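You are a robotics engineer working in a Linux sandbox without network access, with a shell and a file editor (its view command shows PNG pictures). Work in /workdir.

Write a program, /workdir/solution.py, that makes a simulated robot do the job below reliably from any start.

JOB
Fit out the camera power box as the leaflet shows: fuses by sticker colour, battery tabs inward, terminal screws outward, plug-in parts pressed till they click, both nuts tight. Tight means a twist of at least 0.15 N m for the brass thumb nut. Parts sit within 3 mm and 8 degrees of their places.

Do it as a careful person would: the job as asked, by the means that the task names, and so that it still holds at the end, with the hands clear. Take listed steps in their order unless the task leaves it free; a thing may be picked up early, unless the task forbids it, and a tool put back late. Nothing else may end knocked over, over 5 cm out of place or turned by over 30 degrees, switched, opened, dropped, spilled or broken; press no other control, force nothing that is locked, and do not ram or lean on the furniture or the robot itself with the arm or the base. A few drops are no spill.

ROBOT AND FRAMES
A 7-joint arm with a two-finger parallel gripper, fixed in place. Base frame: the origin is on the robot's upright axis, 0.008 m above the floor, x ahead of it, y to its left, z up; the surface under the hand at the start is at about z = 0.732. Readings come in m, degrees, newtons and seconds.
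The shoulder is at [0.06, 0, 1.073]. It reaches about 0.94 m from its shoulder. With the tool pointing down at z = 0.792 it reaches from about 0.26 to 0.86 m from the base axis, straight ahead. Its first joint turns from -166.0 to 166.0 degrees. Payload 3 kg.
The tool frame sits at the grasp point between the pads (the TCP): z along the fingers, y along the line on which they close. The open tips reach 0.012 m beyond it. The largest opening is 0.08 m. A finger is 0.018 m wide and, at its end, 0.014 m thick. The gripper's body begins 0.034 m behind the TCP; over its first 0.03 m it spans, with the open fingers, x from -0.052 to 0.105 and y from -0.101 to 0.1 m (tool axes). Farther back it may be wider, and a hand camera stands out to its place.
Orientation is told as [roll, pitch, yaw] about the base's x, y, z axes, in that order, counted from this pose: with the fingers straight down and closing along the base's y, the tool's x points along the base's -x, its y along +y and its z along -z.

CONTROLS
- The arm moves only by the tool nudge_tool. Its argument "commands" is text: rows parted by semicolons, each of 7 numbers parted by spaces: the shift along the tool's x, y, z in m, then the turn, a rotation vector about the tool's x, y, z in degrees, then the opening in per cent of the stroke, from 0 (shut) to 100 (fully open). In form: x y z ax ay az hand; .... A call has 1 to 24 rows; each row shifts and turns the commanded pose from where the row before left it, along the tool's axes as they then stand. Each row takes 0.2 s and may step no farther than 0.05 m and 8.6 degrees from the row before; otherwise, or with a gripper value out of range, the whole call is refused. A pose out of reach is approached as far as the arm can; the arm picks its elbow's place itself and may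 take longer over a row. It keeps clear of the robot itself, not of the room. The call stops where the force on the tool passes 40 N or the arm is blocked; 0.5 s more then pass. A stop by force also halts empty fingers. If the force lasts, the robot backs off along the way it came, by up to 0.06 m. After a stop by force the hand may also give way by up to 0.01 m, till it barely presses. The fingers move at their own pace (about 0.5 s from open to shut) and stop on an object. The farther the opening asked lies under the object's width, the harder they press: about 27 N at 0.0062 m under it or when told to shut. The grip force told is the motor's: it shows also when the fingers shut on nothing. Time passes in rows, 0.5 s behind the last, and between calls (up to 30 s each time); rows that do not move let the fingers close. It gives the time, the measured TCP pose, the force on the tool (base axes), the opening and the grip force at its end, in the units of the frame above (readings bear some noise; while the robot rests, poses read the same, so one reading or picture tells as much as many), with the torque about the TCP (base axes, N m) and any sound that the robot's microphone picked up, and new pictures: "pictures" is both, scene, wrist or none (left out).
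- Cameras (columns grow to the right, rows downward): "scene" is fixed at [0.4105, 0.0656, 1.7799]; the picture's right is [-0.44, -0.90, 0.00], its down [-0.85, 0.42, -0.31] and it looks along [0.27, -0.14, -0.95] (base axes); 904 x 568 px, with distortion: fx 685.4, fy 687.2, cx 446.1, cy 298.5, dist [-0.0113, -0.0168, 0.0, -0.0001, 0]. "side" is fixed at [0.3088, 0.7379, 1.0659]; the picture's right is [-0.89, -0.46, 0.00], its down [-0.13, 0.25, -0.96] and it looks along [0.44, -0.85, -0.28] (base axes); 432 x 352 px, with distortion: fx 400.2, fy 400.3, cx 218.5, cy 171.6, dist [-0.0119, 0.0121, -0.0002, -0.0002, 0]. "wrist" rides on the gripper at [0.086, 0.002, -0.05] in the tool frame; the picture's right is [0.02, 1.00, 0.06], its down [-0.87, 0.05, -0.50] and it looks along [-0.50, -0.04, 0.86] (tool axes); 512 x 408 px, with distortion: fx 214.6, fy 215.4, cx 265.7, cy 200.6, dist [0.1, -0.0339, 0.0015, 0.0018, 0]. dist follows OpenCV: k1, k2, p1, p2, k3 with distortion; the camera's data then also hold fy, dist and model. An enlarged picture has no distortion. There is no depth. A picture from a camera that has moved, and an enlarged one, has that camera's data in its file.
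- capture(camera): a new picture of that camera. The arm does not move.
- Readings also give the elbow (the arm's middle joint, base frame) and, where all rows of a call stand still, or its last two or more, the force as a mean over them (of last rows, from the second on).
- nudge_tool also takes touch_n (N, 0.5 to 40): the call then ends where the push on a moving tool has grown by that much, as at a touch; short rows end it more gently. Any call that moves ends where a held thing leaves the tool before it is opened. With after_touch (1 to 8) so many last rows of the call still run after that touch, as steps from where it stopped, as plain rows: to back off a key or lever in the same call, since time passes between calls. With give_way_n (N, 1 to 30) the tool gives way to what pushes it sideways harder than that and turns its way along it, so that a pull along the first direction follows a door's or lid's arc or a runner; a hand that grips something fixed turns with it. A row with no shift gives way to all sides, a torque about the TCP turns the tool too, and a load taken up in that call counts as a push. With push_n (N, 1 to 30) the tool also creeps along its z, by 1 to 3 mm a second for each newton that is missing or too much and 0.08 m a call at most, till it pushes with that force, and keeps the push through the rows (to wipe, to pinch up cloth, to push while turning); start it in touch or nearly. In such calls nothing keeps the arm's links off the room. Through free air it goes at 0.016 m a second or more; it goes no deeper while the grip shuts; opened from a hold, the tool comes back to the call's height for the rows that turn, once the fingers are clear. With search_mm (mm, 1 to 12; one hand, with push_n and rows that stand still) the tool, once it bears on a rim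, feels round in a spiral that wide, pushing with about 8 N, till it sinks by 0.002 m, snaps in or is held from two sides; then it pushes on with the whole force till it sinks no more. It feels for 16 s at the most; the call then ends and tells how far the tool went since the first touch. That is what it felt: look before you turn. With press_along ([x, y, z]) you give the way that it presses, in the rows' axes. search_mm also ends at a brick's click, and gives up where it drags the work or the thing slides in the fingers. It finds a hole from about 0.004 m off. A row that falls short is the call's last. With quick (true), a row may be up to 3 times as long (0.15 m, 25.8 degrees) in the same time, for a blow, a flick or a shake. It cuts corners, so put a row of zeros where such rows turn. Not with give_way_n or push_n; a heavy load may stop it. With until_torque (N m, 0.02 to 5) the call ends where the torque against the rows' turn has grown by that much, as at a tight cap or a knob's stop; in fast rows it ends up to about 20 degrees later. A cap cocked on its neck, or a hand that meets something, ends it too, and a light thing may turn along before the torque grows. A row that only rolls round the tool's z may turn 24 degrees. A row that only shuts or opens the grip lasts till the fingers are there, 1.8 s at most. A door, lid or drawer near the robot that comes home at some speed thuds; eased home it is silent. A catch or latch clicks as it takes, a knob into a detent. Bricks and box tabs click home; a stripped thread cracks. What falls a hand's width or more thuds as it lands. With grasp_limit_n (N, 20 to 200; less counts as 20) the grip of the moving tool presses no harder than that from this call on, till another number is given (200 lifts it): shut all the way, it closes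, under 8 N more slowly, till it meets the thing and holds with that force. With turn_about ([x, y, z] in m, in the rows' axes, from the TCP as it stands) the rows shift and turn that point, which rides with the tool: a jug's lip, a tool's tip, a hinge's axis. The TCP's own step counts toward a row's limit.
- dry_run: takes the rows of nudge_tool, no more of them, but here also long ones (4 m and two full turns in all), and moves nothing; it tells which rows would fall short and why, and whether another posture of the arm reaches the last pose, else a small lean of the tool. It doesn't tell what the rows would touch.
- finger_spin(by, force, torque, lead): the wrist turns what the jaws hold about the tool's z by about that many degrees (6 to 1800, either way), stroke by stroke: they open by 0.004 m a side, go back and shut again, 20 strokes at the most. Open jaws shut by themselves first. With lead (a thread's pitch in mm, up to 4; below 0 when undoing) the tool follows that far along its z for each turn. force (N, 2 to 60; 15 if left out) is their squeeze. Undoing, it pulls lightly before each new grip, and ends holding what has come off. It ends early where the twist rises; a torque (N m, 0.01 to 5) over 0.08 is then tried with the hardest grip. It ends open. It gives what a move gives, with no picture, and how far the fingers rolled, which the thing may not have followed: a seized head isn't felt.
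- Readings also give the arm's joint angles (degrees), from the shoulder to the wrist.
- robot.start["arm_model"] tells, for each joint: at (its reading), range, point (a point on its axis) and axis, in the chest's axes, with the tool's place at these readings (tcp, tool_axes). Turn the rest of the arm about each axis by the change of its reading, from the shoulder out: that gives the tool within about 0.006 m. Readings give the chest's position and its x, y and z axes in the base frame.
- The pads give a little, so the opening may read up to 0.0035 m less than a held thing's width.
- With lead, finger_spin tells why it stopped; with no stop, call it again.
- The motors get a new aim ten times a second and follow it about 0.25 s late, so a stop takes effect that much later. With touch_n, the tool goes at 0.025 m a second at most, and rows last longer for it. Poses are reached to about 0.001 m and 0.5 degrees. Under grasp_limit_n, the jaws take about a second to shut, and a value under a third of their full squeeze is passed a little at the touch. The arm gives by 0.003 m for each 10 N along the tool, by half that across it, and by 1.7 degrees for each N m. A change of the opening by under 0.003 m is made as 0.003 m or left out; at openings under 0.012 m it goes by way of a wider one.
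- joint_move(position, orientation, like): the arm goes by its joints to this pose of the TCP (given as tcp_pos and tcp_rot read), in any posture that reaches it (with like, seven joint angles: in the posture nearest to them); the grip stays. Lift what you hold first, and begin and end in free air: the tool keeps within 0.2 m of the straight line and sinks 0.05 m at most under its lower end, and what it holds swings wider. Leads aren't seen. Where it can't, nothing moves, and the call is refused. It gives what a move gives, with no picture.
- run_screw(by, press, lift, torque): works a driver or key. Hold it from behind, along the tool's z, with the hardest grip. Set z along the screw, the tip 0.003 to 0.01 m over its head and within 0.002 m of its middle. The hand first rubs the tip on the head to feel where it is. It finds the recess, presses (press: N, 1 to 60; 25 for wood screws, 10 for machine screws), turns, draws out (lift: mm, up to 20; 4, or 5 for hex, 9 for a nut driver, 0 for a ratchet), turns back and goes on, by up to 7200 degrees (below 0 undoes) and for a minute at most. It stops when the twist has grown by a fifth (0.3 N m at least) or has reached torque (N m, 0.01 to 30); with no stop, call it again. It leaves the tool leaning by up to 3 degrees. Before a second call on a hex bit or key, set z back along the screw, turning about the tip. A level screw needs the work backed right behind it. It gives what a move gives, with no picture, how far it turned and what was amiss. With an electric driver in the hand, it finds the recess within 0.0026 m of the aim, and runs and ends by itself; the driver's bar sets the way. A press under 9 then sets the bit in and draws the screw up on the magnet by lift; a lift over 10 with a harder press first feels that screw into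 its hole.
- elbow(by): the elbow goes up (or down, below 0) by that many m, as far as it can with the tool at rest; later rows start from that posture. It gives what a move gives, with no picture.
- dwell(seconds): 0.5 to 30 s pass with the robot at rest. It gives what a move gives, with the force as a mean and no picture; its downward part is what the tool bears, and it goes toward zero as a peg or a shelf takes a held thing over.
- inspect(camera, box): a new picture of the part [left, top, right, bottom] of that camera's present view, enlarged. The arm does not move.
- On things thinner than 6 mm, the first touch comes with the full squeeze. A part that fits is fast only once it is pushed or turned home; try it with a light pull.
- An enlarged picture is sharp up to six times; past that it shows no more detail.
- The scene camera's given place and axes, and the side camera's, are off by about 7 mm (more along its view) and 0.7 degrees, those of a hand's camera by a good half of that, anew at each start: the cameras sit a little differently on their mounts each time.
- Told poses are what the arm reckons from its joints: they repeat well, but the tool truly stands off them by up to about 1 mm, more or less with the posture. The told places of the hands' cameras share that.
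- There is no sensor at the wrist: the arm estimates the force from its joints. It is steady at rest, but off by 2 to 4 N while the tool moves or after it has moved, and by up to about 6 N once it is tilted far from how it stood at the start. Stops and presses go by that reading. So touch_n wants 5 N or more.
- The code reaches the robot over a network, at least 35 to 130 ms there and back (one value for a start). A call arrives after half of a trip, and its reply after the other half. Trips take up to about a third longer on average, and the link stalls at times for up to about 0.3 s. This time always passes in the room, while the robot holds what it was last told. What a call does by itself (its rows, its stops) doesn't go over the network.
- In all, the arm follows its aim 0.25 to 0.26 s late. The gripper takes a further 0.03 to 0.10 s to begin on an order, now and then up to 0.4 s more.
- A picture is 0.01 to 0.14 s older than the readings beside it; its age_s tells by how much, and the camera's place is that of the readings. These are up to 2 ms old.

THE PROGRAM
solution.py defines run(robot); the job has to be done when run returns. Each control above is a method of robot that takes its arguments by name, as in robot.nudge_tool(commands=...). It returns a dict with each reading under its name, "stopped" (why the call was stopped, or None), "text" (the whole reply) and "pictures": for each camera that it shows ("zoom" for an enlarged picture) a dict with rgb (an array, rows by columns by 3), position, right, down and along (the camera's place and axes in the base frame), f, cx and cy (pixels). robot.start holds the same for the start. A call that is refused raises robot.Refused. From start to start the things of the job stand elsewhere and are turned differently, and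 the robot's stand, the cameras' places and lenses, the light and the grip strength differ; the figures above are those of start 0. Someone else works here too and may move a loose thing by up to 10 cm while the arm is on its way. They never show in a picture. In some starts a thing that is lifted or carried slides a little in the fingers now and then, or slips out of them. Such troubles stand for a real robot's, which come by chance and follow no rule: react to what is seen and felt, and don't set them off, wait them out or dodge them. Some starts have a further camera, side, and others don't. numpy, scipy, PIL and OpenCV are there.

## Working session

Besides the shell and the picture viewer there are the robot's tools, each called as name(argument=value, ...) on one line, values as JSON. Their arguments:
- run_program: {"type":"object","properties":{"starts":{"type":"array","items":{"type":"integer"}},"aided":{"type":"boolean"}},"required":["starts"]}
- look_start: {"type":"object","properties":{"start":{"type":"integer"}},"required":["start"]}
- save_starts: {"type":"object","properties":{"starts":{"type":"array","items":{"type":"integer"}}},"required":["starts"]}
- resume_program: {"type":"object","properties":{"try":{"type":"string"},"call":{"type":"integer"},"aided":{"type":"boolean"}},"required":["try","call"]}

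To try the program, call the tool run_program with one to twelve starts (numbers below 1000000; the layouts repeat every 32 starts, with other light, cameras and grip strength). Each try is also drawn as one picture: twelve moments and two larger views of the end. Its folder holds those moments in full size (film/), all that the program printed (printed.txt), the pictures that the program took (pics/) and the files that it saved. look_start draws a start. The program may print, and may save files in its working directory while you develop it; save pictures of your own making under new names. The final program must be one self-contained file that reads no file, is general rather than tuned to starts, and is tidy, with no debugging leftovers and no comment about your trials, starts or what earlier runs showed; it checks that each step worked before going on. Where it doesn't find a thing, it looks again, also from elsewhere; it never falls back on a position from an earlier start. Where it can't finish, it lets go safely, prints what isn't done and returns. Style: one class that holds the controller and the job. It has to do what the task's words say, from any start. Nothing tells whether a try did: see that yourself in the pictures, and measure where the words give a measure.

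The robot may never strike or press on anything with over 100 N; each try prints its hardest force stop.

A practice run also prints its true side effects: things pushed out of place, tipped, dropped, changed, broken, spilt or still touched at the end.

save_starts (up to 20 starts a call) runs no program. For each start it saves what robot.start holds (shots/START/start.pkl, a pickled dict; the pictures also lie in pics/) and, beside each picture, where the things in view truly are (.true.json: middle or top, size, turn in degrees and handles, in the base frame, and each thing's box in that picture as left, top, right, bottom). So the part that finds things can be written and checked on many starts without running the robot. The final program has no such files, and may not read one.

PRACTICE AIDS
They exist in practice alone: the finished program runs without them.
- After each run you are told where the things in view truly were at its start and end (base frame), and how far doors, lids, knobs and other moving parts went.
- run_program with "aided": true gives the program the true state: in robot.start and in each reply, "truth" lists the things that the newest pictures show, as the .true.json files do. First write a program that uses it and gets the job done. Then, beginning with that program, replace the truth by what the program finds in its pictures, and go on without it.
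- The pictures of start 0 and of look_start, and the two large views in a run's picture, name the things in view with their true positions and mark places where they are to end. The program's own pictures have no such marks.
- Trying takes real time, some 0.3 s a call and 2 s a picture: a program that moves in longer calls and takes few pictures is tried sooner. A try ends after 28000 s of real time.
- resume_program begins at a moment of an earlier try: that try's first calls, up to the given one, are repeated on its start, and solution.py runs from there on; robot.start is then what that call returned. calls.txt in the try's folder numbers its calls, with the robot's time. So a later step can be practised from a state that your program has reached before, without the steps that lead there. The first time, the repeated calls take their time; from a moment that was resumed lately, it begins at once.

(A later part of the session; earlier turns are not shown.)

View /workdir/t.png

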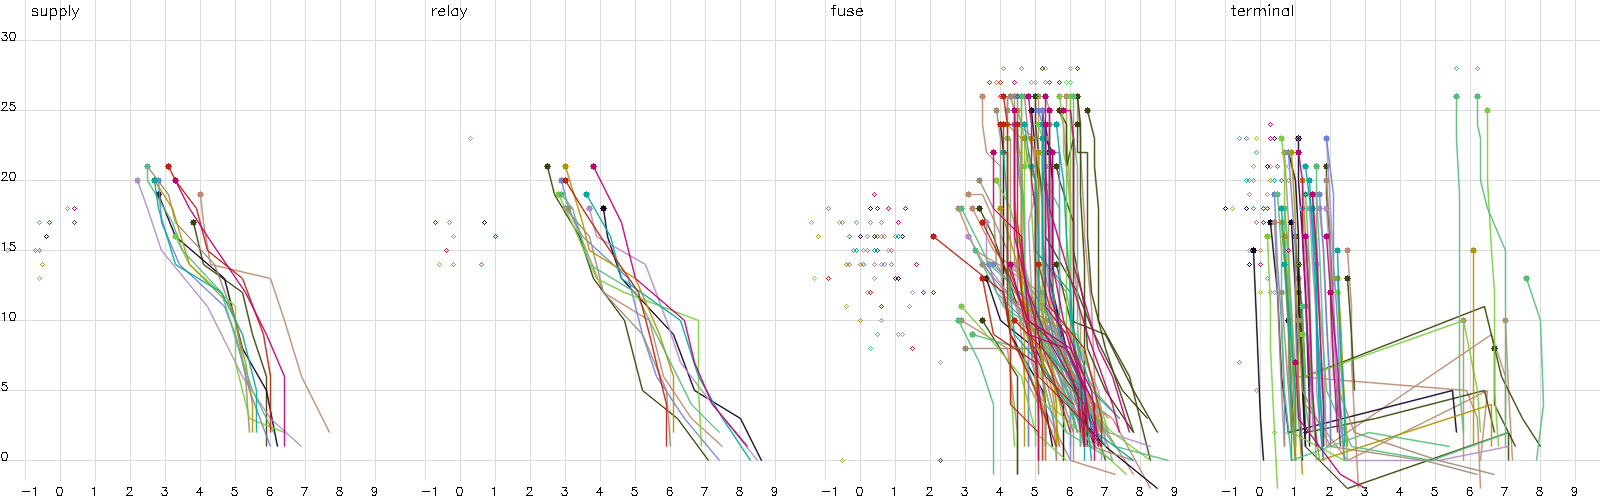

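```bash
cd /workdir && ls && ls s && wc -l s/*.py && cat mk && cat s/00_head.py s/05_kit.py
```

```text
dev.py
f1.py
f10.py
f11.py
f12.py
f2.py
f3.py
f4.py
f5.py
f6.py
f7.py
f8.py
f9.py
fits.pkl
g1.py
g10.py
g11.py
g2.py
g3.py
g4.py
g5.py
g6.py
g7.py
g8.py
g9.py
geo.py
geo0.pkl
h1.py
h2.py
h3.py
h4.py
h5.py
h6.py
last.py
lib.py
log.txt
mk
old
pics
runs
s
s_021
sheet.py
shots
solution.py
src
start0
t.png
v
00_head.py
05_kit.py
10_control.py
20_box.py
30_parts.py
40_search.py
50_plan.py
60_handle.py
80_job.py
99_tail.py
x_debug.py
x_gather.py
x_hand.py
x_spy.py
x_t.py
  341 s/00_head.py
  157 s/05_kit.py
  187 s/10_control.py
  110 s/20_box.py
  138 s/30_parts.py
  108 s/40_search.py
  161 s/50_plan.py
  127 s/60_handle.py
  176 s/80_job.py
    3 s/99_tail.py
   96 s/x_debug.py
   53 s/x_gather.py
   17 s/x_hand.py
   13 s/x_spy.py
   18 s/x_t.py
 1705 total
#!/bin/bash
cd /workdir
if [ "$1" = final ]; then cat s/[0-9]*.py > solution.py; else cat s/[0-8]*.py s/x_debug.py $@ > solution.py; fi
python -c "import ast;ast.parse(open('solution.py').read())" && wc -l solution.py
"""Fits out the camera power box.

Lengths are in mm, angles in degrees, and poses are 4 x 4 matrices in the base frame.
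The box frame has its origin in the middle of the sticker row on top of the board, x to the
right and y to the back. Sizes are nominal; the kit's true scale is measured at run time.
"""
import itertools
from collections import Counter
from dataclasses import dataclass
from types import SimpleNamespace as Record

import cv2
import numpy as np
from scipy.optimize import least_squares
from scipy.spatial import cKDTree
from scipy.spatial.transform import Rotation

X, Y, Z = np.eye(3)
DOWN = np.diag([-1.0, 1.0, -1.0])
SHOULDER = np.array([60.0, 0.0, 1073.0])
CORNERS = np.array(list(itertools.product((-1.0, 1.0), repeat=3)))
PAD = np.array([(x, 0, z) for x in np.linspace(-8.25, 8.25, 16) for z in np.linspace(-6.5, 11.5, 17)])


# ------------------------------------------------------------------------------ geometry

def norm(v):
    return np.linalg.norm(v, axis=-1)


def unit(v):
    return v / np.maximum(norm(v), 1e-9)[..., None]


def rot(vector):
    return Rotation.from_rotvec(np.array(vector, float), degrees=True).as_matrix()


def rotvec(matrix):
    return Rotation.from_matrix(np.array(matrix[..., :3, :3])).as_rotvec(degrees=True)


def angle(a, b):
    return np.degrees(np.arccos(np.clip(np.sum(unit(a) * unit(b), -1), -1, 1)))


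def bearing(v):
    return np.degrees(np.arctan2(v[..., 1], v[..., 0]))


def swing(a, b):
    """The rotation vector of the shortest turn from direction a to direction b."""
    return unit(np.cross(a, b)) * angle(a, b)[..., None]


def pose(place=(0, 0, 0), axes=np.eye(3)):
    place = np.asarray(place, float)
    result = np.zeros(np.broadcast_shapes(place.shape[:-1], axes.shape[:-2]) + (4, 4))
    result[..., :3, :3], result[..., :3, 3], result[..., 3, 3] = axes[..., :3, :3], place, 1
    return result


def inv(frame):
    return np.linalg.inv(frame)


def apply(frame, points):
    return np.asarray(points, float) @ frame[:3, :3].T + frame[:3, 3]


def shifted(frame, by):
    return pose(frame[..., :3, 3] + by, frame)


def upmost(frames):
    """Of a pose's six axis directions, the one that points highest."""
    axes = frames[..., :3, :3].swapaxes(-1, -2)
    axis = np.take_along_axis(axes, np.abs(axes[..., 2]).argmax(-1)[..., None, None], -2)[..., 0, :]
    return axis * np.sign(axis[..., 2:])


def levelled(frames):
    return pose(frames[..., :3, 3], rot(swing(upmost(frames), Z)) @ frames[..., :3, :3])


def tool_axes(yaw, tilt=0.0, roll=0.0):
    """Fingers down, camera toward -x at yaw 0; a positive tilt raises the camera."""
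    return rot(Z * yaw) @ DOWN @ rot(Y * tilt) @ rot(X * roll)


def heading(frame):
    """A tool pose's lean, and its yaw counted within the range of the last joint."""
    lean = swing(-Z, frame[..., :3, 2])
    yaw = bearing(-np.einsum('...ij,...j->...i', rot(-lean), frame[..., :3, 0]))
    lowest = bearing(frame[..., :3, 3] - SHOULDER) - 135
    return lean, (yaw - lowest) % 360 + lowest


def between(start, end, step=45.0, turn=8.0):
    """Tool poses on the straight way from start to end."""
    (lean0, yaw0), (lean1, yaw1) = heading(start), heading(end)
    shift = end[:3, 3] - start[:3, 3]
    turning = np.hypot(yaw1 - yaw0, 1.3 * norm(lean1 - lean0))
    count = int(np.ceil(max(1, norm(shift) / step, turning / turn)))
    while True:
        t = np.linspace(0, 1, count + 1)[:, None]
        axes = rot(lean0 + t * (lean1 - lean0)) @ rot(Z * (yaw0 + t * (yaw1 - yaw0))) @ DOWN
        if norm(rotvec(inv(axes[:-1]) @ axes[1:])).max() < 1.05 * turn:
            return pose(start[:3, 3] + t * shift, axes)[1:]
        count += 1


def reachable(frames, passing=False):
    """Whether the arm takes these tool poses: with its elbow up, unless it is only passing through."""
    along = frames[..., :3, 2]
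    flange = frames[..., :3, 3] - 207 * along - SHOULDER
    outward = forearm = unit(flange * (1, 1, 0))
    upright = angle(along, -Z) < 7
    for _ in range(4):
        leading = np.where(upright[..., None], outward, forearm)
        offset = unit(leading - along * np.sum(leading * along, -1)[..., None])
        wrist = flange - 88 * offset
        span = norm(wrist)
        bend = np.arccos(np.clip((span ** 2 + 392.8 ** 2 - 326.6 ** 2) / (2 * span * 392.8), -1, 1))
        slope = (np.arcsin(wrist[..., 2] / span) - bend - np.radians(12.1))[..., None]
        forearm = unit(wrist * (1, 1, 0)) * np.cos(slope) + Z * np.sin(slope)
    last_joint = bearing(-np.einsum('...ji,...j->...i', frames[..., :3, :3], offset))
    in_range = np.abs((last_joint + 135) % 360 - 180) < 155
    bent = (angle(forearm, along) > np.where(span > 680, 7, 18)) & (np.sum(offset * outward, -1) > 0.1)
    return span < 714 if passing else (span < 710) & (norm(wrist[..., :2]) > 170) & in_range & (upright | bent)


# A set of blocks is an array (n, 3, 5): three axes, the centre and the half sizes of each.

def block(x, y, width, depth, bottom, top):
    centre, half = (x, y, (top + bottom) / 2), (width / 2, depth / 2, (top - bottom) / 2)
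    return np.column_stack([np.eye(3), centre, half])[None]


def frame_blocks(x, y, width, depth, bottom, top, wall):
    """The four walls of a socket or tray with these outer sizes."""
    return join([block(x + s * (width - wall) / 2, y, wall, depth, bottom, top) for s in (-1, 1)]
                + [block(x, y + s * (depth - wall) / 2, width, wall, bottom, top) for s in (-1, 1)])


def join(sets):
    return np.concatenate([np.zeros((0, 3, 5))] + list(sets))


def scaled(blocks, scale):
    return blocks * (1, 1, 1, scale, scale)


def moved(frames, blocks):
    """The blocks carried by one pose, or by each of several."""
    frames = frames[..., None, :, :]
    result = frames[..., :3, :3] @ blocks
    result[..., 3] += frames[..., :3, 3]
    result[..., 4] = blocks[..., 4]
    return result


def corners(blocks):
    points = np.einsum('nij,cj,nj->nci', blocks[..., :3], CORNERS, blocks[..., 4]) + blocks[:, None, :, 3]
    return points.reshape(-1, 3)


def bounds(blocks):
    reach = np.einsum('nij,nj->in', np.abs(blocks[..., :3]), blocks[..., 4])
    return np.ascontiguousarray(blocks[..., 3].T - reach), np.ascontiguousarray(blocks[..., 3].T + reach)


def clearance(bodies, obstacles, enough=10.0):
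    """The gap from each block in bodies to the nearest obstacle, negative where they overlap."""
    flat = bodies.reshape(-1, 3, 5)
    result = np.full(len(flat), enough)
    (low, high), (bottom, top) = bounds(flat), bounds(obstacles)
    bottom, top = bottom.T - enough, top.T + enough
    nearby = ((low.min(1, initial=1e9) < top) & (high.max(1, initial=-1e9) > bottom)).all(1)
    for other, start, end in zip(obstacles[nearby], bottom[nearby, :, None], top[nearby, :, None]):
        near = np.flatnonzero(((low < end) & (high > start)).all(0))
        centre, half, size = (flat[near, :, 3] - other[:, 3]) @ other[:, :3], flat[near, :, 4], other[:, 4]
        axes = flat[near, :, :3].swapaxes(1, 2) @ other[:, :3]
        gap = (np.abs(centre) - size - np.einsum('nk,nki->ni', half, np.abs(axes))).max(1)
        close = gap < result[near]
        if close.any():
            near, centre, half, axes, gap = near[close], centre[close], half[close], axes[close], gap[close]
            ways = np.concatenate([axes] + [unit(np.cross(axes, e + 1e-5)) for e in np.eye(3)], 1)
            extent = np.einsum('nwk,nk->nw', np.abs(ways @ axes.swapaxes(1, 2)), half) + np.abs(ways) @ size
            gap = np.maximum(gap, (np.abs(np.einsum('nwi,ni->nw', ways, centre)) - extent).max(1))
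            result[near] = np.minimum(result[near], gap)
    return result.reshape(bodies.shape[:-2])


def hidden(points, eye, blocks):
    """Whether a block stands between each point and the eye."""
    start = np.einsum('bij,pbi->pbj', blocks[..., :3], points[:, None] - blocks[..., 3])
    way = np.einsum('bij,pi->pbj', blocks[..., :3], eye - points) + 1e-9
    reach = np.sign(way) * (blocks[..., 4] - 0.05)
    enter, leave = ((-reach - start) / way).max(-1), ((reach - start) / way).min(-1)
    return ((enter < leave) & (leave > 0) & (enter < 1)).any(-1)


def hand_blocks(opening):
    """The gripper in the tool frame: finger tips, finger stems, body, bracket, wrist and camera."""
    tips = [block(0, s * (opening / 2 + 7), 17.5, 14, -7, 12) for s in (-1, 1)]
    stems = [block(0, s * (opening / 2 + 16), 21, 22, -34, -9) for s in (-1, 1)]
    body = [block(0, 0, 44, 196, -50, -34), block(0, 0, 62, 204, -105, -50), block(-40, 0, 24, 32, -88, -45),
            block(0, 0, 110, 110, -260, -105), moved(pose((90.5, 0, -66.5), rot(Y * -34)), block(0, 0, 27, 40, -14, 14))]
    return join(tips + stems + body)


# A set of edges is an array (n, 4, 3): a point, the edge's direction and the normals of its two faces.

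def rectangle(x, y, width, depth):
    return np.array([(-1, -1), (1, -1), (1, 1), (-1, 1)]) * (width / 2, depth / 2) + (x, y)


def circle(x, y, radius, count=24):
    turn = np.arange(count) * 2 * np.pi / count
    return np.column_stack([np.cos(turn), np.sin(turn)]) * radius / np.cos(np.pi / count) + (x, y)


def line_edges(start, end, normals, spacing):
    count = max(1, round(norm(end - start) / spacing))
    return np.array([[start + (end - start) * (i + 0.7) / (count + 0.4), unit(end - start), *normals]
                     for i in range(count)])


def outline_edges(outline, height, spacing, face=Z):
    points = np.column_stack([outline, np.full(len(outline), float(height))])
    return np.concatenate([line_edges(a, b, (face, unit(np.cross(b - a, Z))), spacing)
                           for a, b in zip(points, np.roll(points, -1, 0))])


def block_edges(blocks, spacing):
    edges = []
    for centre, half in zip(blocks[..., 3], blocks[..., 4]):
        for (a, b, c), i, j in itertools.product(((X, Y, Z), (Y, Z, X), (Z, X, Y)), (-1, 1), (-1, 1)):
            if half @ a > 1:
                middle = centre + (i * b + j * c) * half
                edges.append(line_edges(middle - a * half, middle + a * half, (i * b, j * c), spacing))
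    return np.concatenate(edges)


# ------------------------------------------------------------------------------ pictures

def project(view, points):
    local = apply(inv(view.eye), points)
    return local[..., :2] / np.maximum(local[..., 2:], 1) * view.f + view.centre


def rays(view, pixels):
    flat = (np.asarray(pixels, float) - view.centre) / view.f
    return unit(np.concatenate([flat, np.ones_like(flat[..., :1])], -1) @ view.eye[:3, :3].T)


def on_level(view, pixels, height):
    way = rays(view, pixels)
    return view.eye[:3, 3] + way * (height - view.eye[2, 3]) / np.minimum(way[..., 2:], -0.05)


def in_picture(view, pixels, margin=3):
    return ((pixels > margin) & (pixels < np.array(view.rgb.shape[1::-1]) - 1 - margin)).all(-1)


def sample(image, pixels):
    pixels = np.clip(np.rint(pixels), 0, np.array(image.shape[1::-1]) - 1).astype(int)
    return image[pixels[..., 1], pixels[..., 0]]


def silhouette(view, blocks, margin=0.0):
    mask = np.zeros(view.rgb.shape[:2], np.uint8)
    for outline in project(view, corners(blocks + (0, 0, 0, 0, margin))).clip(-9000, 9000).reshape(-1, 8, 2):
        cv2.fillConvexPoly(mask, cv2.convexHull(np.rint(outline).astype(np.int32)), 1)
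    return mask > 0


def blobs(view, mask, height):
    """The patches of a mask, measured as if they lay at this height."""
    found = []
    for contour in cv2.findContours(mask.astype(np.uint8), cv2.RETR_EXTERNAL, cv2.CHAIN_APPROX_SIMPLE)[0]:
        if cv2.contourArea(contour) >= 12:
            hull = on_level(view, cv2.convexHull(contour)[:, 0], height)[:, :2].astype(np.float32)
            moments = cv2.moments(hull)
            centre = np.array([moments['m10'] / moments['m00'], moments['m01'] / moments['m00'], height])
            found.append(Record(centre=centre, area=moments['m00'], hull=hull, sides=sorted(cv2.minAreaRect(hull)[1]),
                                whole=in_picture(view, contour[:, 0], 1).all()))
    return found


def edge_keys(pixels, normals, weight):
    """Search keys that bring edges together which are near each other and run alike."""
    twice = 2 * np.arctan2(normals[:, 1], normals[:, 0])
    return np.column_stack([pixels, weight * np.cos(twice), weight * np.sin(twice)])


def find_edges(view):
    """Index the picture's edge points, leaving out grain, soft shadows and small dots."""
    def direction(tensor, blur):
        xx, xy, yy = cv2.split(cv2.GaussianBlur(tensor, (0, 0), blur))
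        return np.arctan2(2 * xy, xx - yy) / 2, np.hypot(2 * xy, xx - yy) / (xx + yy + 1e-6)

    image = cv2.GaussianBlur(view.rgb.astype(np.float32), (0, 0), 0.9)
    gx, gy = cv2.Scharr(image, -1, 1, 0) / 32, cv2.Scharr(image, -1, 0, 1) / 32
    tensor = np.dstack([np.einsum('ijk,ijk->ij', a, b) for a, b in ((gx, gx), (gx, gy), (gy, gy))])
    strength = np.sqrt(tensor[..., 0] + tensor[..., 2])
    turn, straightness = direction(tensor, 1.2)[0], direction(tensor, 3.0)[1]
    nx, ny = np.cos(turn), np.sin(turn)
    rows, columns = np.indices(turn.shape, np.float32)
    ahead, behind = (cv2.remap(strength, columns + s * nx, rows + s * ny, cv2.INTER_LINEAR) for s in (1, -1))
    shading = cv2.morphologyEx(cv2.blur(strength, (3, 3)), cv2.MORPH_OPEN, np.ones((9, 9), np.uint8))
    keep = (strength > np.maximum(ahead, behind)) & (straightness > 0.55)
    keep &= strength > np.minimum(1.6 * shading, 8) + max(0.6, np.median(strength))
    offset = (ahead - behind)[keep] / (2 * (2 * strength - ahead - behind)[keep] + 1e-6)
    normals = np.column_stack([nx[keep], ny[keep]])
    view.points = np.column_stack([columns[keep], rows[keep]]) + normals * offset[:, None]
    view.points, normals = np.vstack([view.points, (-1e4, -1e4)]), np.vstack([normals, (1, 0)])
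    view.tree = cKDTree(edge_keys(view.points, normals, 14))


def match_edges(view, frames, edges):
    """Pair a model's edges, in each of several poses, with the nearest edges in the picture."""
    if not hasattr(view, 'tree'):
        find_edges(view)
    local = inv(view.eye) @ frames
    point, along, first, second = np.einsum('hij,nkj->khni', local[:, :3, :3], edges, optimize=True)
    point = point + local[:, None, :3, 3]
    facing = [np.sum(normal * unit(point), -1) < -0.03 for normal in (first, second)]
    size = np.maximum(point[..., 2], 1) / view.f
    pixels = point[..., :2] / size[..., None] + view.centre
    across = np.cross(point, along)
    across /= np.maximum(norm(across[..., :2]), 1e-9)[..., None]
    shown = (facing[0] | facing[1]) & in_picture(view, pixels)
    distance, nearest = np.zeros(shown.shape), np.zeros(shown.shape, int)
    distance[shown], nearest[shown] = view.tree.query(edge_keys(pixels[shown], across[shown], 14), eps=0.3)
    target = view.points[nearest]
    weight = shown * np.where(facing[0] & facing[1], 0.4, 1.0) * norm(np.cross(unit(point), along))
    return Record(weight=weight, target=target, normal=across[..., :2], across=across @ view.eye[:3, :3].T,
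                  error=np.sum((target - pixels) * across[..., :2], -1) * size, distance=distance, size=size)


def refine(views, frames, edges, tolerances, free=np.eye(6)):
    """Pull each pose onto the pictures' edges. The columns of free are the allowed shifts and turns."""
    damping = np.diag(np.repeat([0.02, 0.02 * np.mean(edges[:, 0] ** 2)], 3))
    for tolerance in tolerances:
        arms = edges[:, 0] @ frames[:, :3, :3].swapaxes(1, 2)
        matrix, pull = damping, 0
        for view in views:
            match = match_edges(view, frames, edges)
            slopes = np.concatenate([match.across, np.cross(arms, match.across)], -1)
            weighted = (slopes * (match.weight / (1 + (match.distance / tolerance) ** 2) ** 2)[..., None]).swapaxes(1, 2)
            matrix, pull = matrix + weighted @ slopes, pull + weighted @ match.error[..., None]
        step = np.linalg.solve(free.T @ matrix @ free, free.T @ pull)[..., 0] @ free.T
        frames = pose(frames[:, :3, 3] + step[:, :3], rot(np.degrees(step[:, 3:])) @ frames[:, :3, :3])
    return frames


def edge_support(views, frames, edges, covers=None, tolerance=3.5):
    """The share of a model's edges that the pictures bear out; covers lists the blocks that may hide them."""
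    found, expected = 0, 2.0
    for view in views:
        match = match_edges(view, frames, edges)
        for weight, frame, blocks in zip(match.weight, frames, covers or ()):
            weight[hidden(apply(frame, edges[:, 0]), view.eye[:3, 3], join([blocks, view.fingers]))] = 0
        found = found + np.sum(match.weight * np.exp(-(match.distance / tolerance) ** 2), 1)
        expected = expected + match.weight.sum(1)
    return found / expected


def best_distinct(frames, scores, count):
    chosen = []
    for frame in frames[np.argsort(-scores)]:
        if all(norm(frame[:3, 3] - other[:3, 3]) > 1 or np.abs(frame[:3, :3].T @ other[:3, :3]).max(0).min() < 0.99
               for other in chosen):
            chosen.append(frame)
            if len(chosen) == count:
                break
    return np.array(chosen)


# ------------------------------------------------------------------------------ the kit

COLUMNS = (np.arange(6) - 2.5) * 34.0
TABLE, MAT, FLOOR, RIM, STUD_TOP = -23.8, -13.8, -10.4, 14.3, 61.5
STUDS = ((51.0, 95.3), (173.0, 95.3))
MAT_AREA, BOX_AREA, BOARD = (40.5, 41.5, 835, 327), (37.5, 43, 320, 199), (36.9, -2.55, 289.55, 91.95)
STICKER = (24.26, 14.21)

# Sockets and holders as x, y, outer width, outer depth and the height of the rim.
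SOCKETS = {
    'supply': [(-48.0, 95.2, 107.0, 57.0, -2.3)],
    'battery': [(112.0, 95.4, 104.35, 50.5, 1.7)],
    'relay': [(152.0, -1.6, 32.8, 32.8, 7.7)],
    'fuse': [(x, 21.55, 10.0, 23.5, 9.6) for x in COLUMNS],
    'terminal': [(x, -22.5, 19.0, 12.9, 8.7) for x in COLUMNS],
    'fuse holder': [(-159.8 - 36.95 * i, 23.6, 10.6, 23.8, -5.9) for i in range(6)],
    'terminal holder': [(-159.8 - 36.95 * i, -56.3, 21.5, 15.6, -5.2) for i in range(6)],
}

# The middles of the wide pictures that cover the mat and the table round it.
SURVEY = ((310, 80), (300, -90), (30, 30), (30, -170), (-260, -120), (-260, 90))
OUTSKIRTS = ((-480, 60), (-460, -200), (-150, -280), (220, -280), (500, -180))

# Where to try a part that does not go in at once, along its own x and y.
TRIALS = ((0, 0), (0, 1.2), (0, -1.2), (1.2, 0), (-1.2, 0), (1, 1), (-1, -1), (1, -1), (-1, 1), (0, 2.4), (0, -2.4))
NUT_TORQUE = 0.2

GRIP = np.dtype([('tool', float, (4, 4)), ('hold', float, (4, 4)), ('width', float), ('opening', float),
                 ('lever', float), ('merit', float)])
FLIPS = rot([(0, 0, 0), (0, 0, 180), (180, 0, 0), (0, 180, 0)])
CUBE_TURNS = Rotation.create_group('O').as_matrix()


@dataclass(eq=False)
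class Part:
    kind: Record
    frame: np.ndarray
    blocks: np.ndarray
    fitted: bool
    set_out: int = 0


def spins(count):
    return rot(np.arange(count)[:, None] * Z * 360 / count)


def part_kind(name, colour, scale, blocks, alike, turns=FLIPS, marks=(), edges=None, details=()):
    """A part, upright about the middle of its first block.

    turns leave that block as it is, alike leave the whole part as it is, and marks (colour, point,
    normal) tell the turns apart.
    """
    blocks = join(blocks)
    spacing = blocks[0, :, 4].max() / 3.5
    core = block_edges(blocks[:1], 1.7 * spacing) if edges is None else edges
    hull = corners(blocks) if edges is None else np.concatenate([edges, *details])[:, 0]
    edges = np.concatenate([block_edges(blocks, 0.7 * spacing) if edges is None else edges, *details])
    half = blocks[0, :, 4] * (0.5 if name == 'nut' else 0.75)
    spots = np.array([(corner * np.where(axis, blocks[0, :, 4], half), corner * axis)
                      for corner in CORNERS for axis in np.eye(3)])
    sizes = np.array([[scale], [1], [1], [1]])
    return Record(name=name, shape=name.split()[-1], colour=colour, blocks=scaled(blocks, scale), alike=pose(axes=alike),
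                  turns=pose(axes=turns), core=core * sizes, edges=edges * sizes, spots=spots * sizes[:2],
                  marks=[(mark[0], np.array([mark[1:]], float) * sizes[:2]) for mark in marks],
                  hull=hull * scale, half=blocks[0, :, 4] * scale, large=blocks[0, 0, 4] > 30)


def kit(scale):
    fuse = [block(0, 0, 17.9, 3.8, -6.25, 6.25), block(0, 0, 18.9, 4.8, 4.65, 6.25),
            block(-4.6, 0, 4.9, 0.7, -12.45, -6.25), block(4.6, 0, 4.9, 0.7, -12.45, -6.25)]
    holes = [outline_edges(circle(x, 0, 3.9, 8), 4 * s, 9, s * Z) for x in (-61, 61) for s in (-1, 1)]
    nut_rims = [outline_edges(circle(0, 0, 12), 5 * s, 9, s * Z) for s in (-1, 1)]
    nut_details = [outline_edges(circle(0, 0, radius, 12), z, 9, np.sign(z) * Z)
                   for radius, z in ((3.3, 5), (3.3, -10.5), (7, -10.5))]
    ports = [outline_edges(rectangle(x, 1.4, 4.5, 6.6), 7.45, 2.2) for x in (-3.8, 3.8)]
    screws = [outline_edges(circle(x, 0.6, 2.75, 8), 7.6, 9) @ rot(X * -90) for x in (-3.8, 3.8)]
    kinds = [
        part_kind('supply', 'grey', scale, [block(0, 0, 99.5, 50.4, -14.7, 14.7)], spins(2),
                  marks=[('ink', (x, y, 14.7), Z) for x in (-39, 0, 39) for y in (-13, 0, 13)]),
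        part_kind('battery', 'black', scale, [block(0, 0, 96.4, 42.6, -25.8, 25.8)], spins(1),
                  marks=[(colour, (s * x, -15, 25.8), Z) for colour, s in (('red', -1), ('blue', 1)) for x in (34.5, 44.5)]),
        part_kind('strap', 'grey', scale, [block(0, 0, 144, 19.5, -4, 4)], FLIPS, details=holes),
        part_kind('nut', 'amber', scale, [block(0, 0, 23.4, 23.4, -5, 5), block(0, 0, 11, 11, -10.5, -5)], spins(12),
                  turns=FLIPS[::2], edges=np.concatenate(nut_rims), details=nut_details),
        part_kind('relay', 'amber', scale, [block(0, 0, 25.6, 25.6, -13.8, 13.8)], spins(4), turns=CUBE_TURNS,
                  marks=[('ink', turn @ (7.6, 0, 13.8), Z) for turn in spins(4)]),
        part_kind('terminal', 'green', scale, [block(0, 0, 15.2, 14.6, -7.35, 7.35), block(0, 0, 13.7, 7.5, -15.3, -7.35)],
                  spins(1), turns=CUBE_TURNS, details=ports + screws,
                  marks=[(colour, (x, s * 7.6, 0.6), s * Y) for colour, s in (('not green', -1), ('green', 1)) for x in (-3.8, 3.8)]),
    ] + [part_kind(f'{name} fuse', colour, scale, fuse, spins(2))
         for name, colour in (('orange', 'amber'), ('red', 'red'), ('purple', 'purple'))]
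    return {kind.name: kind for kind in kinds}


def inner_points(kind, frames):
    return (CORNERS * kind.half * (0.6, 0.4, 0.4)) @ frames[:, :3, :3].swapaxes(1, 2) + frames[:, None, :3, 3]


def fixture_blocks():
    """Table, mat, box, sockets, holders, studs and the strap's rails."""
    blocks = [block(0, 0, 3000, 2000, TABLE - 60, TABLE), block(*MAT_AREA, TABLE - 20, MAT),
              block(*BOX_AREA, TABLE, FLOOR), frame_blocks(*BOX_AREA, TABLE, RIM, 3.5),
              block(*BOARD, TABLE, 0)]
    blocks += [frame_blocks(x, y, width, depth, MAT, top, 1.5)
               for sockets in SOCKETS.values() for x, y, width, depth, top in sockets]
    blocks += [join([block(x, y, 10, 10, FLOOR, 40.4), block(x, y, 6, 6, 40.4, STUD_TOP)]) for x, y in STUDS]
    blocks += [block(x, 7, 9, 46, MAT, MAT + 8) for x in (286, 376)]
    return join(blocks)


def keep_out_blocks():
    """Room for the leaflet, the bin, the wall and a shelf on it."""
    return join([moved(pose((30, 210, TABLE), rot(X * 60)), block(0, 160, 560, 320, -10, 0)),
                 block(668, 205, 400, 410, TABLE, 90), block(0, 450, 3000, 100, TABLE, 800),
                 block(0, 250, 3000, 500, 550, 800)])
```

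```bash
cd /workdir && cat s/10_control.py s/20_box.py
```

```text
class PowerBoxFitter:
    """The arm's controller and the job. A step that goes wrong raises RuntimeError and is tried anew."""

    def __init__(self, robot):
        self.robot = robot
        self.sounds = ''
        self.read(robot.start)
        self.home, self.aim, self.opening = self.tool.copy(), self.tool.copy(), 80.0
        self.mount = inv(self.tool) @ self.camera_pose(robot.start['pictures']['wrist'])
        self.lens = robot.start['pictures']['wrist']
        self.mount_error = np.eye(4)
        self.box, self.scale = None, 0.97
        self.cast = np.zeros(3, np.float32)
        self.fixtures = self.keep_out = join([])
        self.kinds, self.stickers, self.groups, self.steps, self.parts = {}, [], [], [], []
        self.held, self.unsure = None, True
        self.mishaps = []

    # -------------------------------------------------------------------------- controller

    def read(self, reply):
        axes = Rotation.from_euler('xyz', reply['tcp_rot'], degrees=True).as_matrix() @ DOWN
        self.tool = pose(np.array(reply['tcp_pos']) * 1000, axes)
        self.gap, self.force = reply['finger_gap'] * 1000, np.array(reply['force'])
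        self.joints = reply['joint angles']
        self.sounds += ' '.join(line for line in reply.get('text', '').splitlines() if 'heard' in line)
        return reply

    def follow(self, path, **options):
        """Take the tool through these poses; returns why it stopped early, or None."""
        stopped = None
        for first in range(0, len(path), 24):
            poses = np.array([self.aim, *path[first:first + 24]])
            steps = inv(poses[:-1]) @ poses[1:]
            rows = np.column_stack([steps[:, :3, 3] / 1000, rotvec(steps), np.full(len(steps), self.opening / 0.8)])
            commands = '; '.join(' '.join(f'{value:.6f}' for value in row) for row in rows)
            stopped = self.read(self.robot.nudge_tool(commands=commands, **options))['stopped']
            self.aim = self.tool.copy() if stopped else poses[-1]
            if self.held and (self.gap < 1.5 or 'left the tool' in (stopped or '')):
                self.lose_hold()
            if stopped:
                break
        return stopped

    def note_lag(self):
        """Count from where the arm really is, so that the next move makes up for its lag."""
        lag = inv(self.aim) @ self.tool
        self.aim = self.aim @ pose(0.7 * lag[:3, 3], rot(0.4 * rotvec(lag)))

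    def run_path(self, path):
        stopped = self.follow(path)
        if stopped:
            self.mishaps.append(path[-1])
            raise RuntimeError(f'a move was {stopped}')
        self.note_lag()

    def move(self, target, step=45.0):
        self.run_path(between(self.aim, target, step))

    def creep(self, target, step=3.0, touch=7.0):
        """Move slowly till the target or a touch; returns the distance that is left."""
        self.follow(between(self.aim, target, step), touch_n=touch)
        return norm(target[:3, 3] - self.tool[:3, 3])

    def line_up(self, target, tolerance=0.3):
        """Come down through free air to a pose and stand right on it."""
        self.travel(target)
        if self.creep(target, 4.5) > 3:
            self.mishaps.append(target)
            raise RuntimeError('the hand met something on its way down')
        for _ in range(3):
            self.note_lag()
            if norm((self.tool - target)[:2, 3]) < tolerance and norm(rotvec(inv(target) @ self.tool)) < 1.5 * tolerance:
                return
            self.follow([target])

    def set_fingers(self, opening):
        self.opening = float(np.clip(opening, 0, 80))
        self.follow([self.aim])

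    def loose_parts(self):
        return [part for part in self.parts if not part.fitted]

    def obstacles(self, but=()):
        return join([self.fixtures] + [part.blocks for part in self.parts if part not in but])

    def headroom(self, tools):
        """How far the hand and its load are from all that is known, and from wherever a loose part could lie."""
        bodies = hand_blocks(max(self.gap, self.opening))
        if self.held:
            bodies = join([bodies, moved(self.held.frame, self.held.kind.blocks)])
        level = 780.0
        if self.box is not None:
            waiting = [np.ptp(step.kind.hull[:, 2]) for step in self.steps if not step.done]
            level = self.in_box(0, 0, MAT)[2] + max(waiting, default=0)
        obstacles = join([self.obstacles(), self.keep_out, block(0, 0, 4000, 4000, 0, level)])
        return clearance(moved(tools, bodies), obstacles, 12.0).min(-1)

    def above(self, tool):
        tools = shifted(tool, np.arange(0, 200, 3)[:, None] * Z)
        return tools[self.headroom(tools).argmax()]

    def route(self, start, end):
        """The corners of the lowest clear way between two clear poses."""
        middle = between(start, end, 8, 4)
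        middle = middle[len(middle) // 2]
        outward = (middle[:3, 3] - SHOULDER) * (1, 1, 0)
        middle = shifted(middle, unit(outward) * 560 - outward)
        routes = [[end]]
        low, high = sorted((start[2, 3], end[2, 3]))
        for height in (*(high + np.array([0, 15, 35, 60, 100, 150])), (low + high) / 2, low):
            first, via, last = (shifted(tool, Z * (height - tool[2, 3])) for tool in (start, middle, end))
            routes += [[first, last, end], [first, via, last, end]]
        for route in routes:
            tools = np.concatenate([between(a, b, 8, 4) for a, b in zip([start] + route, route)])
            if reachable(tools, passing=True)[len(tools) // 10:].all() and self.headroom(tools).min() > 8:
                return route
        raise RuntimeError('no clear way was found')

    def rise(self):
        clear = self.above(self.aim)
        if clear[2, 3] > self.aim[2, 3] + 1:
            self.move(clear, 12)

    def travel(self, target):
        """Rise clear of things and go to the target, or to the first clear pose above it."""
        start = self.above(self.aim)
        path = list(between(self.aim, start, 12))
        for corner in self.route(start, self.above(target)):
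            if not np.allclose(corner, path[-1]):
                path += [*between(path[-1], corner, 30 if corner[2, 3] < path[-1][2, 3] - 1 else 45), corner]
        self.run_path(path)

    # -------------------------------------------------------------------------- camera

    @staticmethod
    def camera_pose(picture):
        axes = np.column_stack([picture['right'], picture['down'], picture['along']])
        return pose(np.array(picture['position']) * 1000, Rotation.from_matrix(axes).as_matrix())

    def photograph(self, point, width):
        """An enlarged wrist picture that shows about this width around the point."""
        lens = self.lens
        local = apply(inv(self.tool @ self.mount @ self.mount_error), point)
        matrix = np.array([[lens['f'], 0, lens['cx']], [0, lens.get('fy', lens['f']), lens['cy']], [0, 0, 1]])
        distortion = np.array(lens.get('dist', np.zeros(5)), float)
        middle = cv2.projectPoints(local[None], np.zeros(3), np.zeros(3), matrix, distortion)[0].ravel()
        size = np.array(lens['rgb'].shape[1::-1], float)
        half = size / 2 * np.clip(width * lens['f'] / local[2] / size[0], 1 / 6, 0.95)
        middle = np.clip(middle, half, size - half)
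        window = [float(value) for value in (*(middle - half), *(middle + half))]
        picture = self.robot.inspect(camera='wrist', box=window)['pictures']['zoom']
        told = self.camera_pose(picture)
        return Record(rgb=np.asarray(picture['rgb']), f=picture['f'], centre=np.array([picture['cx'], picture['cy']]),
                      told=told, eye=told @ self.mount_error, fingers=moved(self.tool, hand_blocks(self.gap)[:4]))

    def viewpoint(self, point, distance, axes, sideways=0.0, forward=22.0):
        """The tool pose from which the camera sees the point clear of the fingers."""
        local = self.mount[:3, 3] + distance * rot(Y * -forward) @ rot(X * sideways) @ Z
        return pose(point - axes @ local, axes)

    def look_at(self, point, distance, width, sides=(-18, 18), attempt=0):
        """Pictures of the point from these sides; later attempts stand elsewhere."""
        ahead = bearing(point - SHOULDER) + (0, 70, -70, 170)[attempt % 4]
        choices = np.array([[self.viewpoint(point, distance + farther, tool_axes(ahead + yaw, tilt), side, forward)
                             for side in sides]
                            for tilt, forward, farther in ((5, 22, 0), (15, 22, 20), (0, 25, 5), (0, 35, 20), (0, 35, 60),
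                                                           (-10, 35, 35), (-20, 35, 60), (-30, 35, 110))
                            for yaw in (0, 35, -35, 70, -70, -170)])
        choices = choices[reachable(choices).all(1)]
        choices = choices[(self.headroom(choices) > 11).all(1)]
        if not len(choices):
            return []
        around = self.obstacles()
        blocked = [sum(hidden(point[None] + 6 * Z, (tool @ self.mount)[:3, 3], around)[0] for tool in tools)
                   for tools in choices]
        views = []
        for tool in sorted(choices[np.argmin(blocked)], key=lambda tool: norm((tool - self.aim)[:3, 3])):
            self.travel(tool)
            if abs(self.joints[2]) > 25 and not views:
                self.read(self.robot.elbow(by=0.3))
                self.aim = self.tool.copy()
                self.move(tool)
            views.append(self.photograph(point, width))
        return views

    # -------------------------------------------------------------------------- the box

    def in_box(self, x, y, z):
        return apply(self.box, np.stack(np.broadcast_arrays(x, y, z), -1) * self.scale)

    def on_site(self, blocks):
        return moved(self.box, scaled(blocks, self.scale))

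    @staticmethod
    def board_in(view, height):
        red, green, blue = cv2.split(cv2.GaussianBlur(view.rgb.astype(np.float32), (0, 0), 1))
        mask = ((blue > 1.6 * red + 10) & (blue > 1.15 * green)).astype(np.uint8)
        mask = cv2.morphologyEx(mask, cv2.MORPH_CLOSE, np.ones((5, 5), np.uint8))
        found = [b for b in blobs(view, mask, height) if 5000 < b.area < 45000 and norm(b.centre[:2]) < 900]
        return max(found, key=lambda b: b.area, default=None)

    @staticmethod
    def stickers_in(view, height):
        red, green, blue = cv2.split(cv2.GaussianBlur(view.rgb.astype(np.float32), (0, 0), 0.7))
        mask = (np.maximum(red, blue) > 1.35 * np.minimum(green, blue) + 8) & (red > green)
        return [b.centre for b in blobs(view, mask, height) if b.whole and 170 < b.area < 480 and b.sides[1] < 32]

    def find_box(self):
        """Sweep the table for the blue board and take the box's rough pose from the six stickers on it."""
        height = 760.0
        ahead = float(np.clip(bearing(self.tool[:3, 3] - SHOULDER), -30, 45))
        for turn in (0, 35, -35, 70, -70, 15, -15):
            point = SHOULDER * X + rot(Z * (ahead + turn)) @ X * 560 + Z * height
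            self.travel(self.viewpoint(point, 340, tool_axes(ahead + turn), forward=28))
            board = self.board_in(self.photograph(point, 900), height)
            for tilt in (0, -12) if board else ():
                self.travel(self.viewpoint(board.centre, 290, tool_axes(bearing(board.centre - SHOULDER), tilt), 0, 28))
                view = self.photograph(board.centre, 430)
                board = self.board_in(view, height) or board
                row = np.array([s for s in self.stickers_in(view, height)
                                if cv2.pointPolygonTest(board.hull, (s[0], s[1]), True) > 15])
                if len(row) == 6:
                    middle = row.mean(0)
                    right = np.linalg.svd(row - middle)[2][0]
                    right *= np.sign(right @ (board.centre - middle))
                    self.box = pose(middle, rot(Z * bearing(right)))
                    return view
        raise RuntimeError('the box was not found')

    def adjust(self, sightings):
        """Fit the box's pose, its scale and the camera's seat to (view, box points, pixels, normals)."""
        def errors(values):
            self.box, self.scale = pose(values[:3], rot(Z * values[3])), values[4] / 100
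            self.mount_error = pose(values[5:8], rot(values[8:]))
            found = [(values[4:] - (97, 0, 0, 0, 0, 0, 0)) / (6, 8, 8, 10, 0.8, 0.8, 0.8)]
            for view, points, pixels, normals in sightings:
                view.eye = view.told @ self.mount_error
                found.append(np.sum((project(view, self.in_box(*points.T)) - pixels) * normals, -1))
            return np.concatenate(found)

        guess = np.r_[self.box[:3, 3], bearing(self.box[:3, 0]), self.scale * 100,
                      self.mount_error[:3, 3], rotvec(self.mount_error)]
        left = errors(least_squares(errors, guess, loss='soft_l1', f_scale=0.5).x)
        self.fixtures, self.keep_out = self.on_site(fixture_blocks()), self.on_site(keep_out_blocks())
        return np.median(np.abs(left))

    def sticker_sightings(self, view):
        centres = self.in_box(COLUMNS, 0, 0)
        for sticker in self.stickers_in(view, self.box[2, 3]):
            column = np.argmin(norm(centres - sticker))
            if norm(centres[column] - sticker) < 15:
                yield view, np.array([X * COLUMNS[column]] * 2), project(view, sticker), np.eye(2)

    def measure_box(self):
        """Look at the board from all round, to place the box and to learn how the camera sits on the hand."""
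        views = [self.find_box()]
        sightings = list(self.sticker_sightings(views[0]))
        self.adjust(sightings)
        for yaw, tilt, roll, distance, sideways, forward in (
                (-80, 0, 0, 200, 22, 12), (-40, -10, 0, 320, -22, 38), (0, 0, -15, 230, 20, 38), (0, 25, 0, 160, 0, 20),
                (0, 0, 15, 230, -20, 4), (45, 0, 0, 320, 22, 4), (90, 0, 0, 180, -22, 25), (170, 0, 0, 200, 0, 10),
                (170, 30, 0, 280, 15, 35)):
            point, axes = self.in_box(20, 0, 0), tool_axes(bearing(self.box[:3, 3] - SHOULDER) + yaw, tilt, roll)
            target = self.viewpoint(point, distance, axes, sideways, forward)
            if reachable(target) and self.headroom(shifted(target, -20 * Z)) > 11:
                self.travel(target)
                views.append(self.photograph(point, 320))
                sightings += self.sticker_sightings(views[-1])
                self.adjust(sightings)
        outlines = [(x, 0, *STICKER, 0) for x in COLUMNS] + SOCKETS['terminal'] + SOCKETS['battery'] + [(*BOARD, -0.4)]
        edges = np.concatenate([outline_edges(rectangle(*shape), z, 4 if shape[2] < 30 else 9) for *shape, z in outlines])
        for tolerance in (5, 4, 3, 2.5, 2.5):
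            sightings = []
            for view in views:
                match = match_edges(view, self.box[None], edges * [[self.scale], [1], [1], [1]])
                good = (match.weight[0] > 0) & (match.distance[0] < tolerance)
                good &= ~hidden(self.in_box(*edges[:, 0].T) + 0.8 * Z, view.eye[:3, 3], join([self.fixtures, view.fingers]))
                sightings.append((view, edges[good, 0], match.target[0, good], match.normal[0, good]))
            error = self.adjust(sightings)
        if error > 0.6:
            raise RuntimeError('the pictures of the box do not agree')
        self.kinds = kit(self.scale)
        self.read_colours(views[0])

    def read_colours(self, view):
        """Take the light's colour cast from the mat in front of the box, then read the stickers."""
        pixels = project(view, self.in_box(np.linspace(-100, 170, 60), np.array([[-75], [-85], [-95]]), MAT))
        mat = np.log(np.median(sample(view.rgb, pixels), (0, 1)) + 8)
        self.cast = (mat - mat[1] - (-0.29, 0, -0.08)).astype(np.float32)
        fuses = [kind for kind in self.kinds.values() if kind.shape == 'fuse']
        self.stickers = []
        for x in COLUMNS:
            pixels = project(view, self.in_box(x + np.linspace(-10, 10, 11), np.linspace(-5, 5, 7)[:, None], 0))
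            self.stickers.append(max(fuses, key=lambda kind: sample(self.colour_mask(view, kind.colour), pixels).sum()))
```

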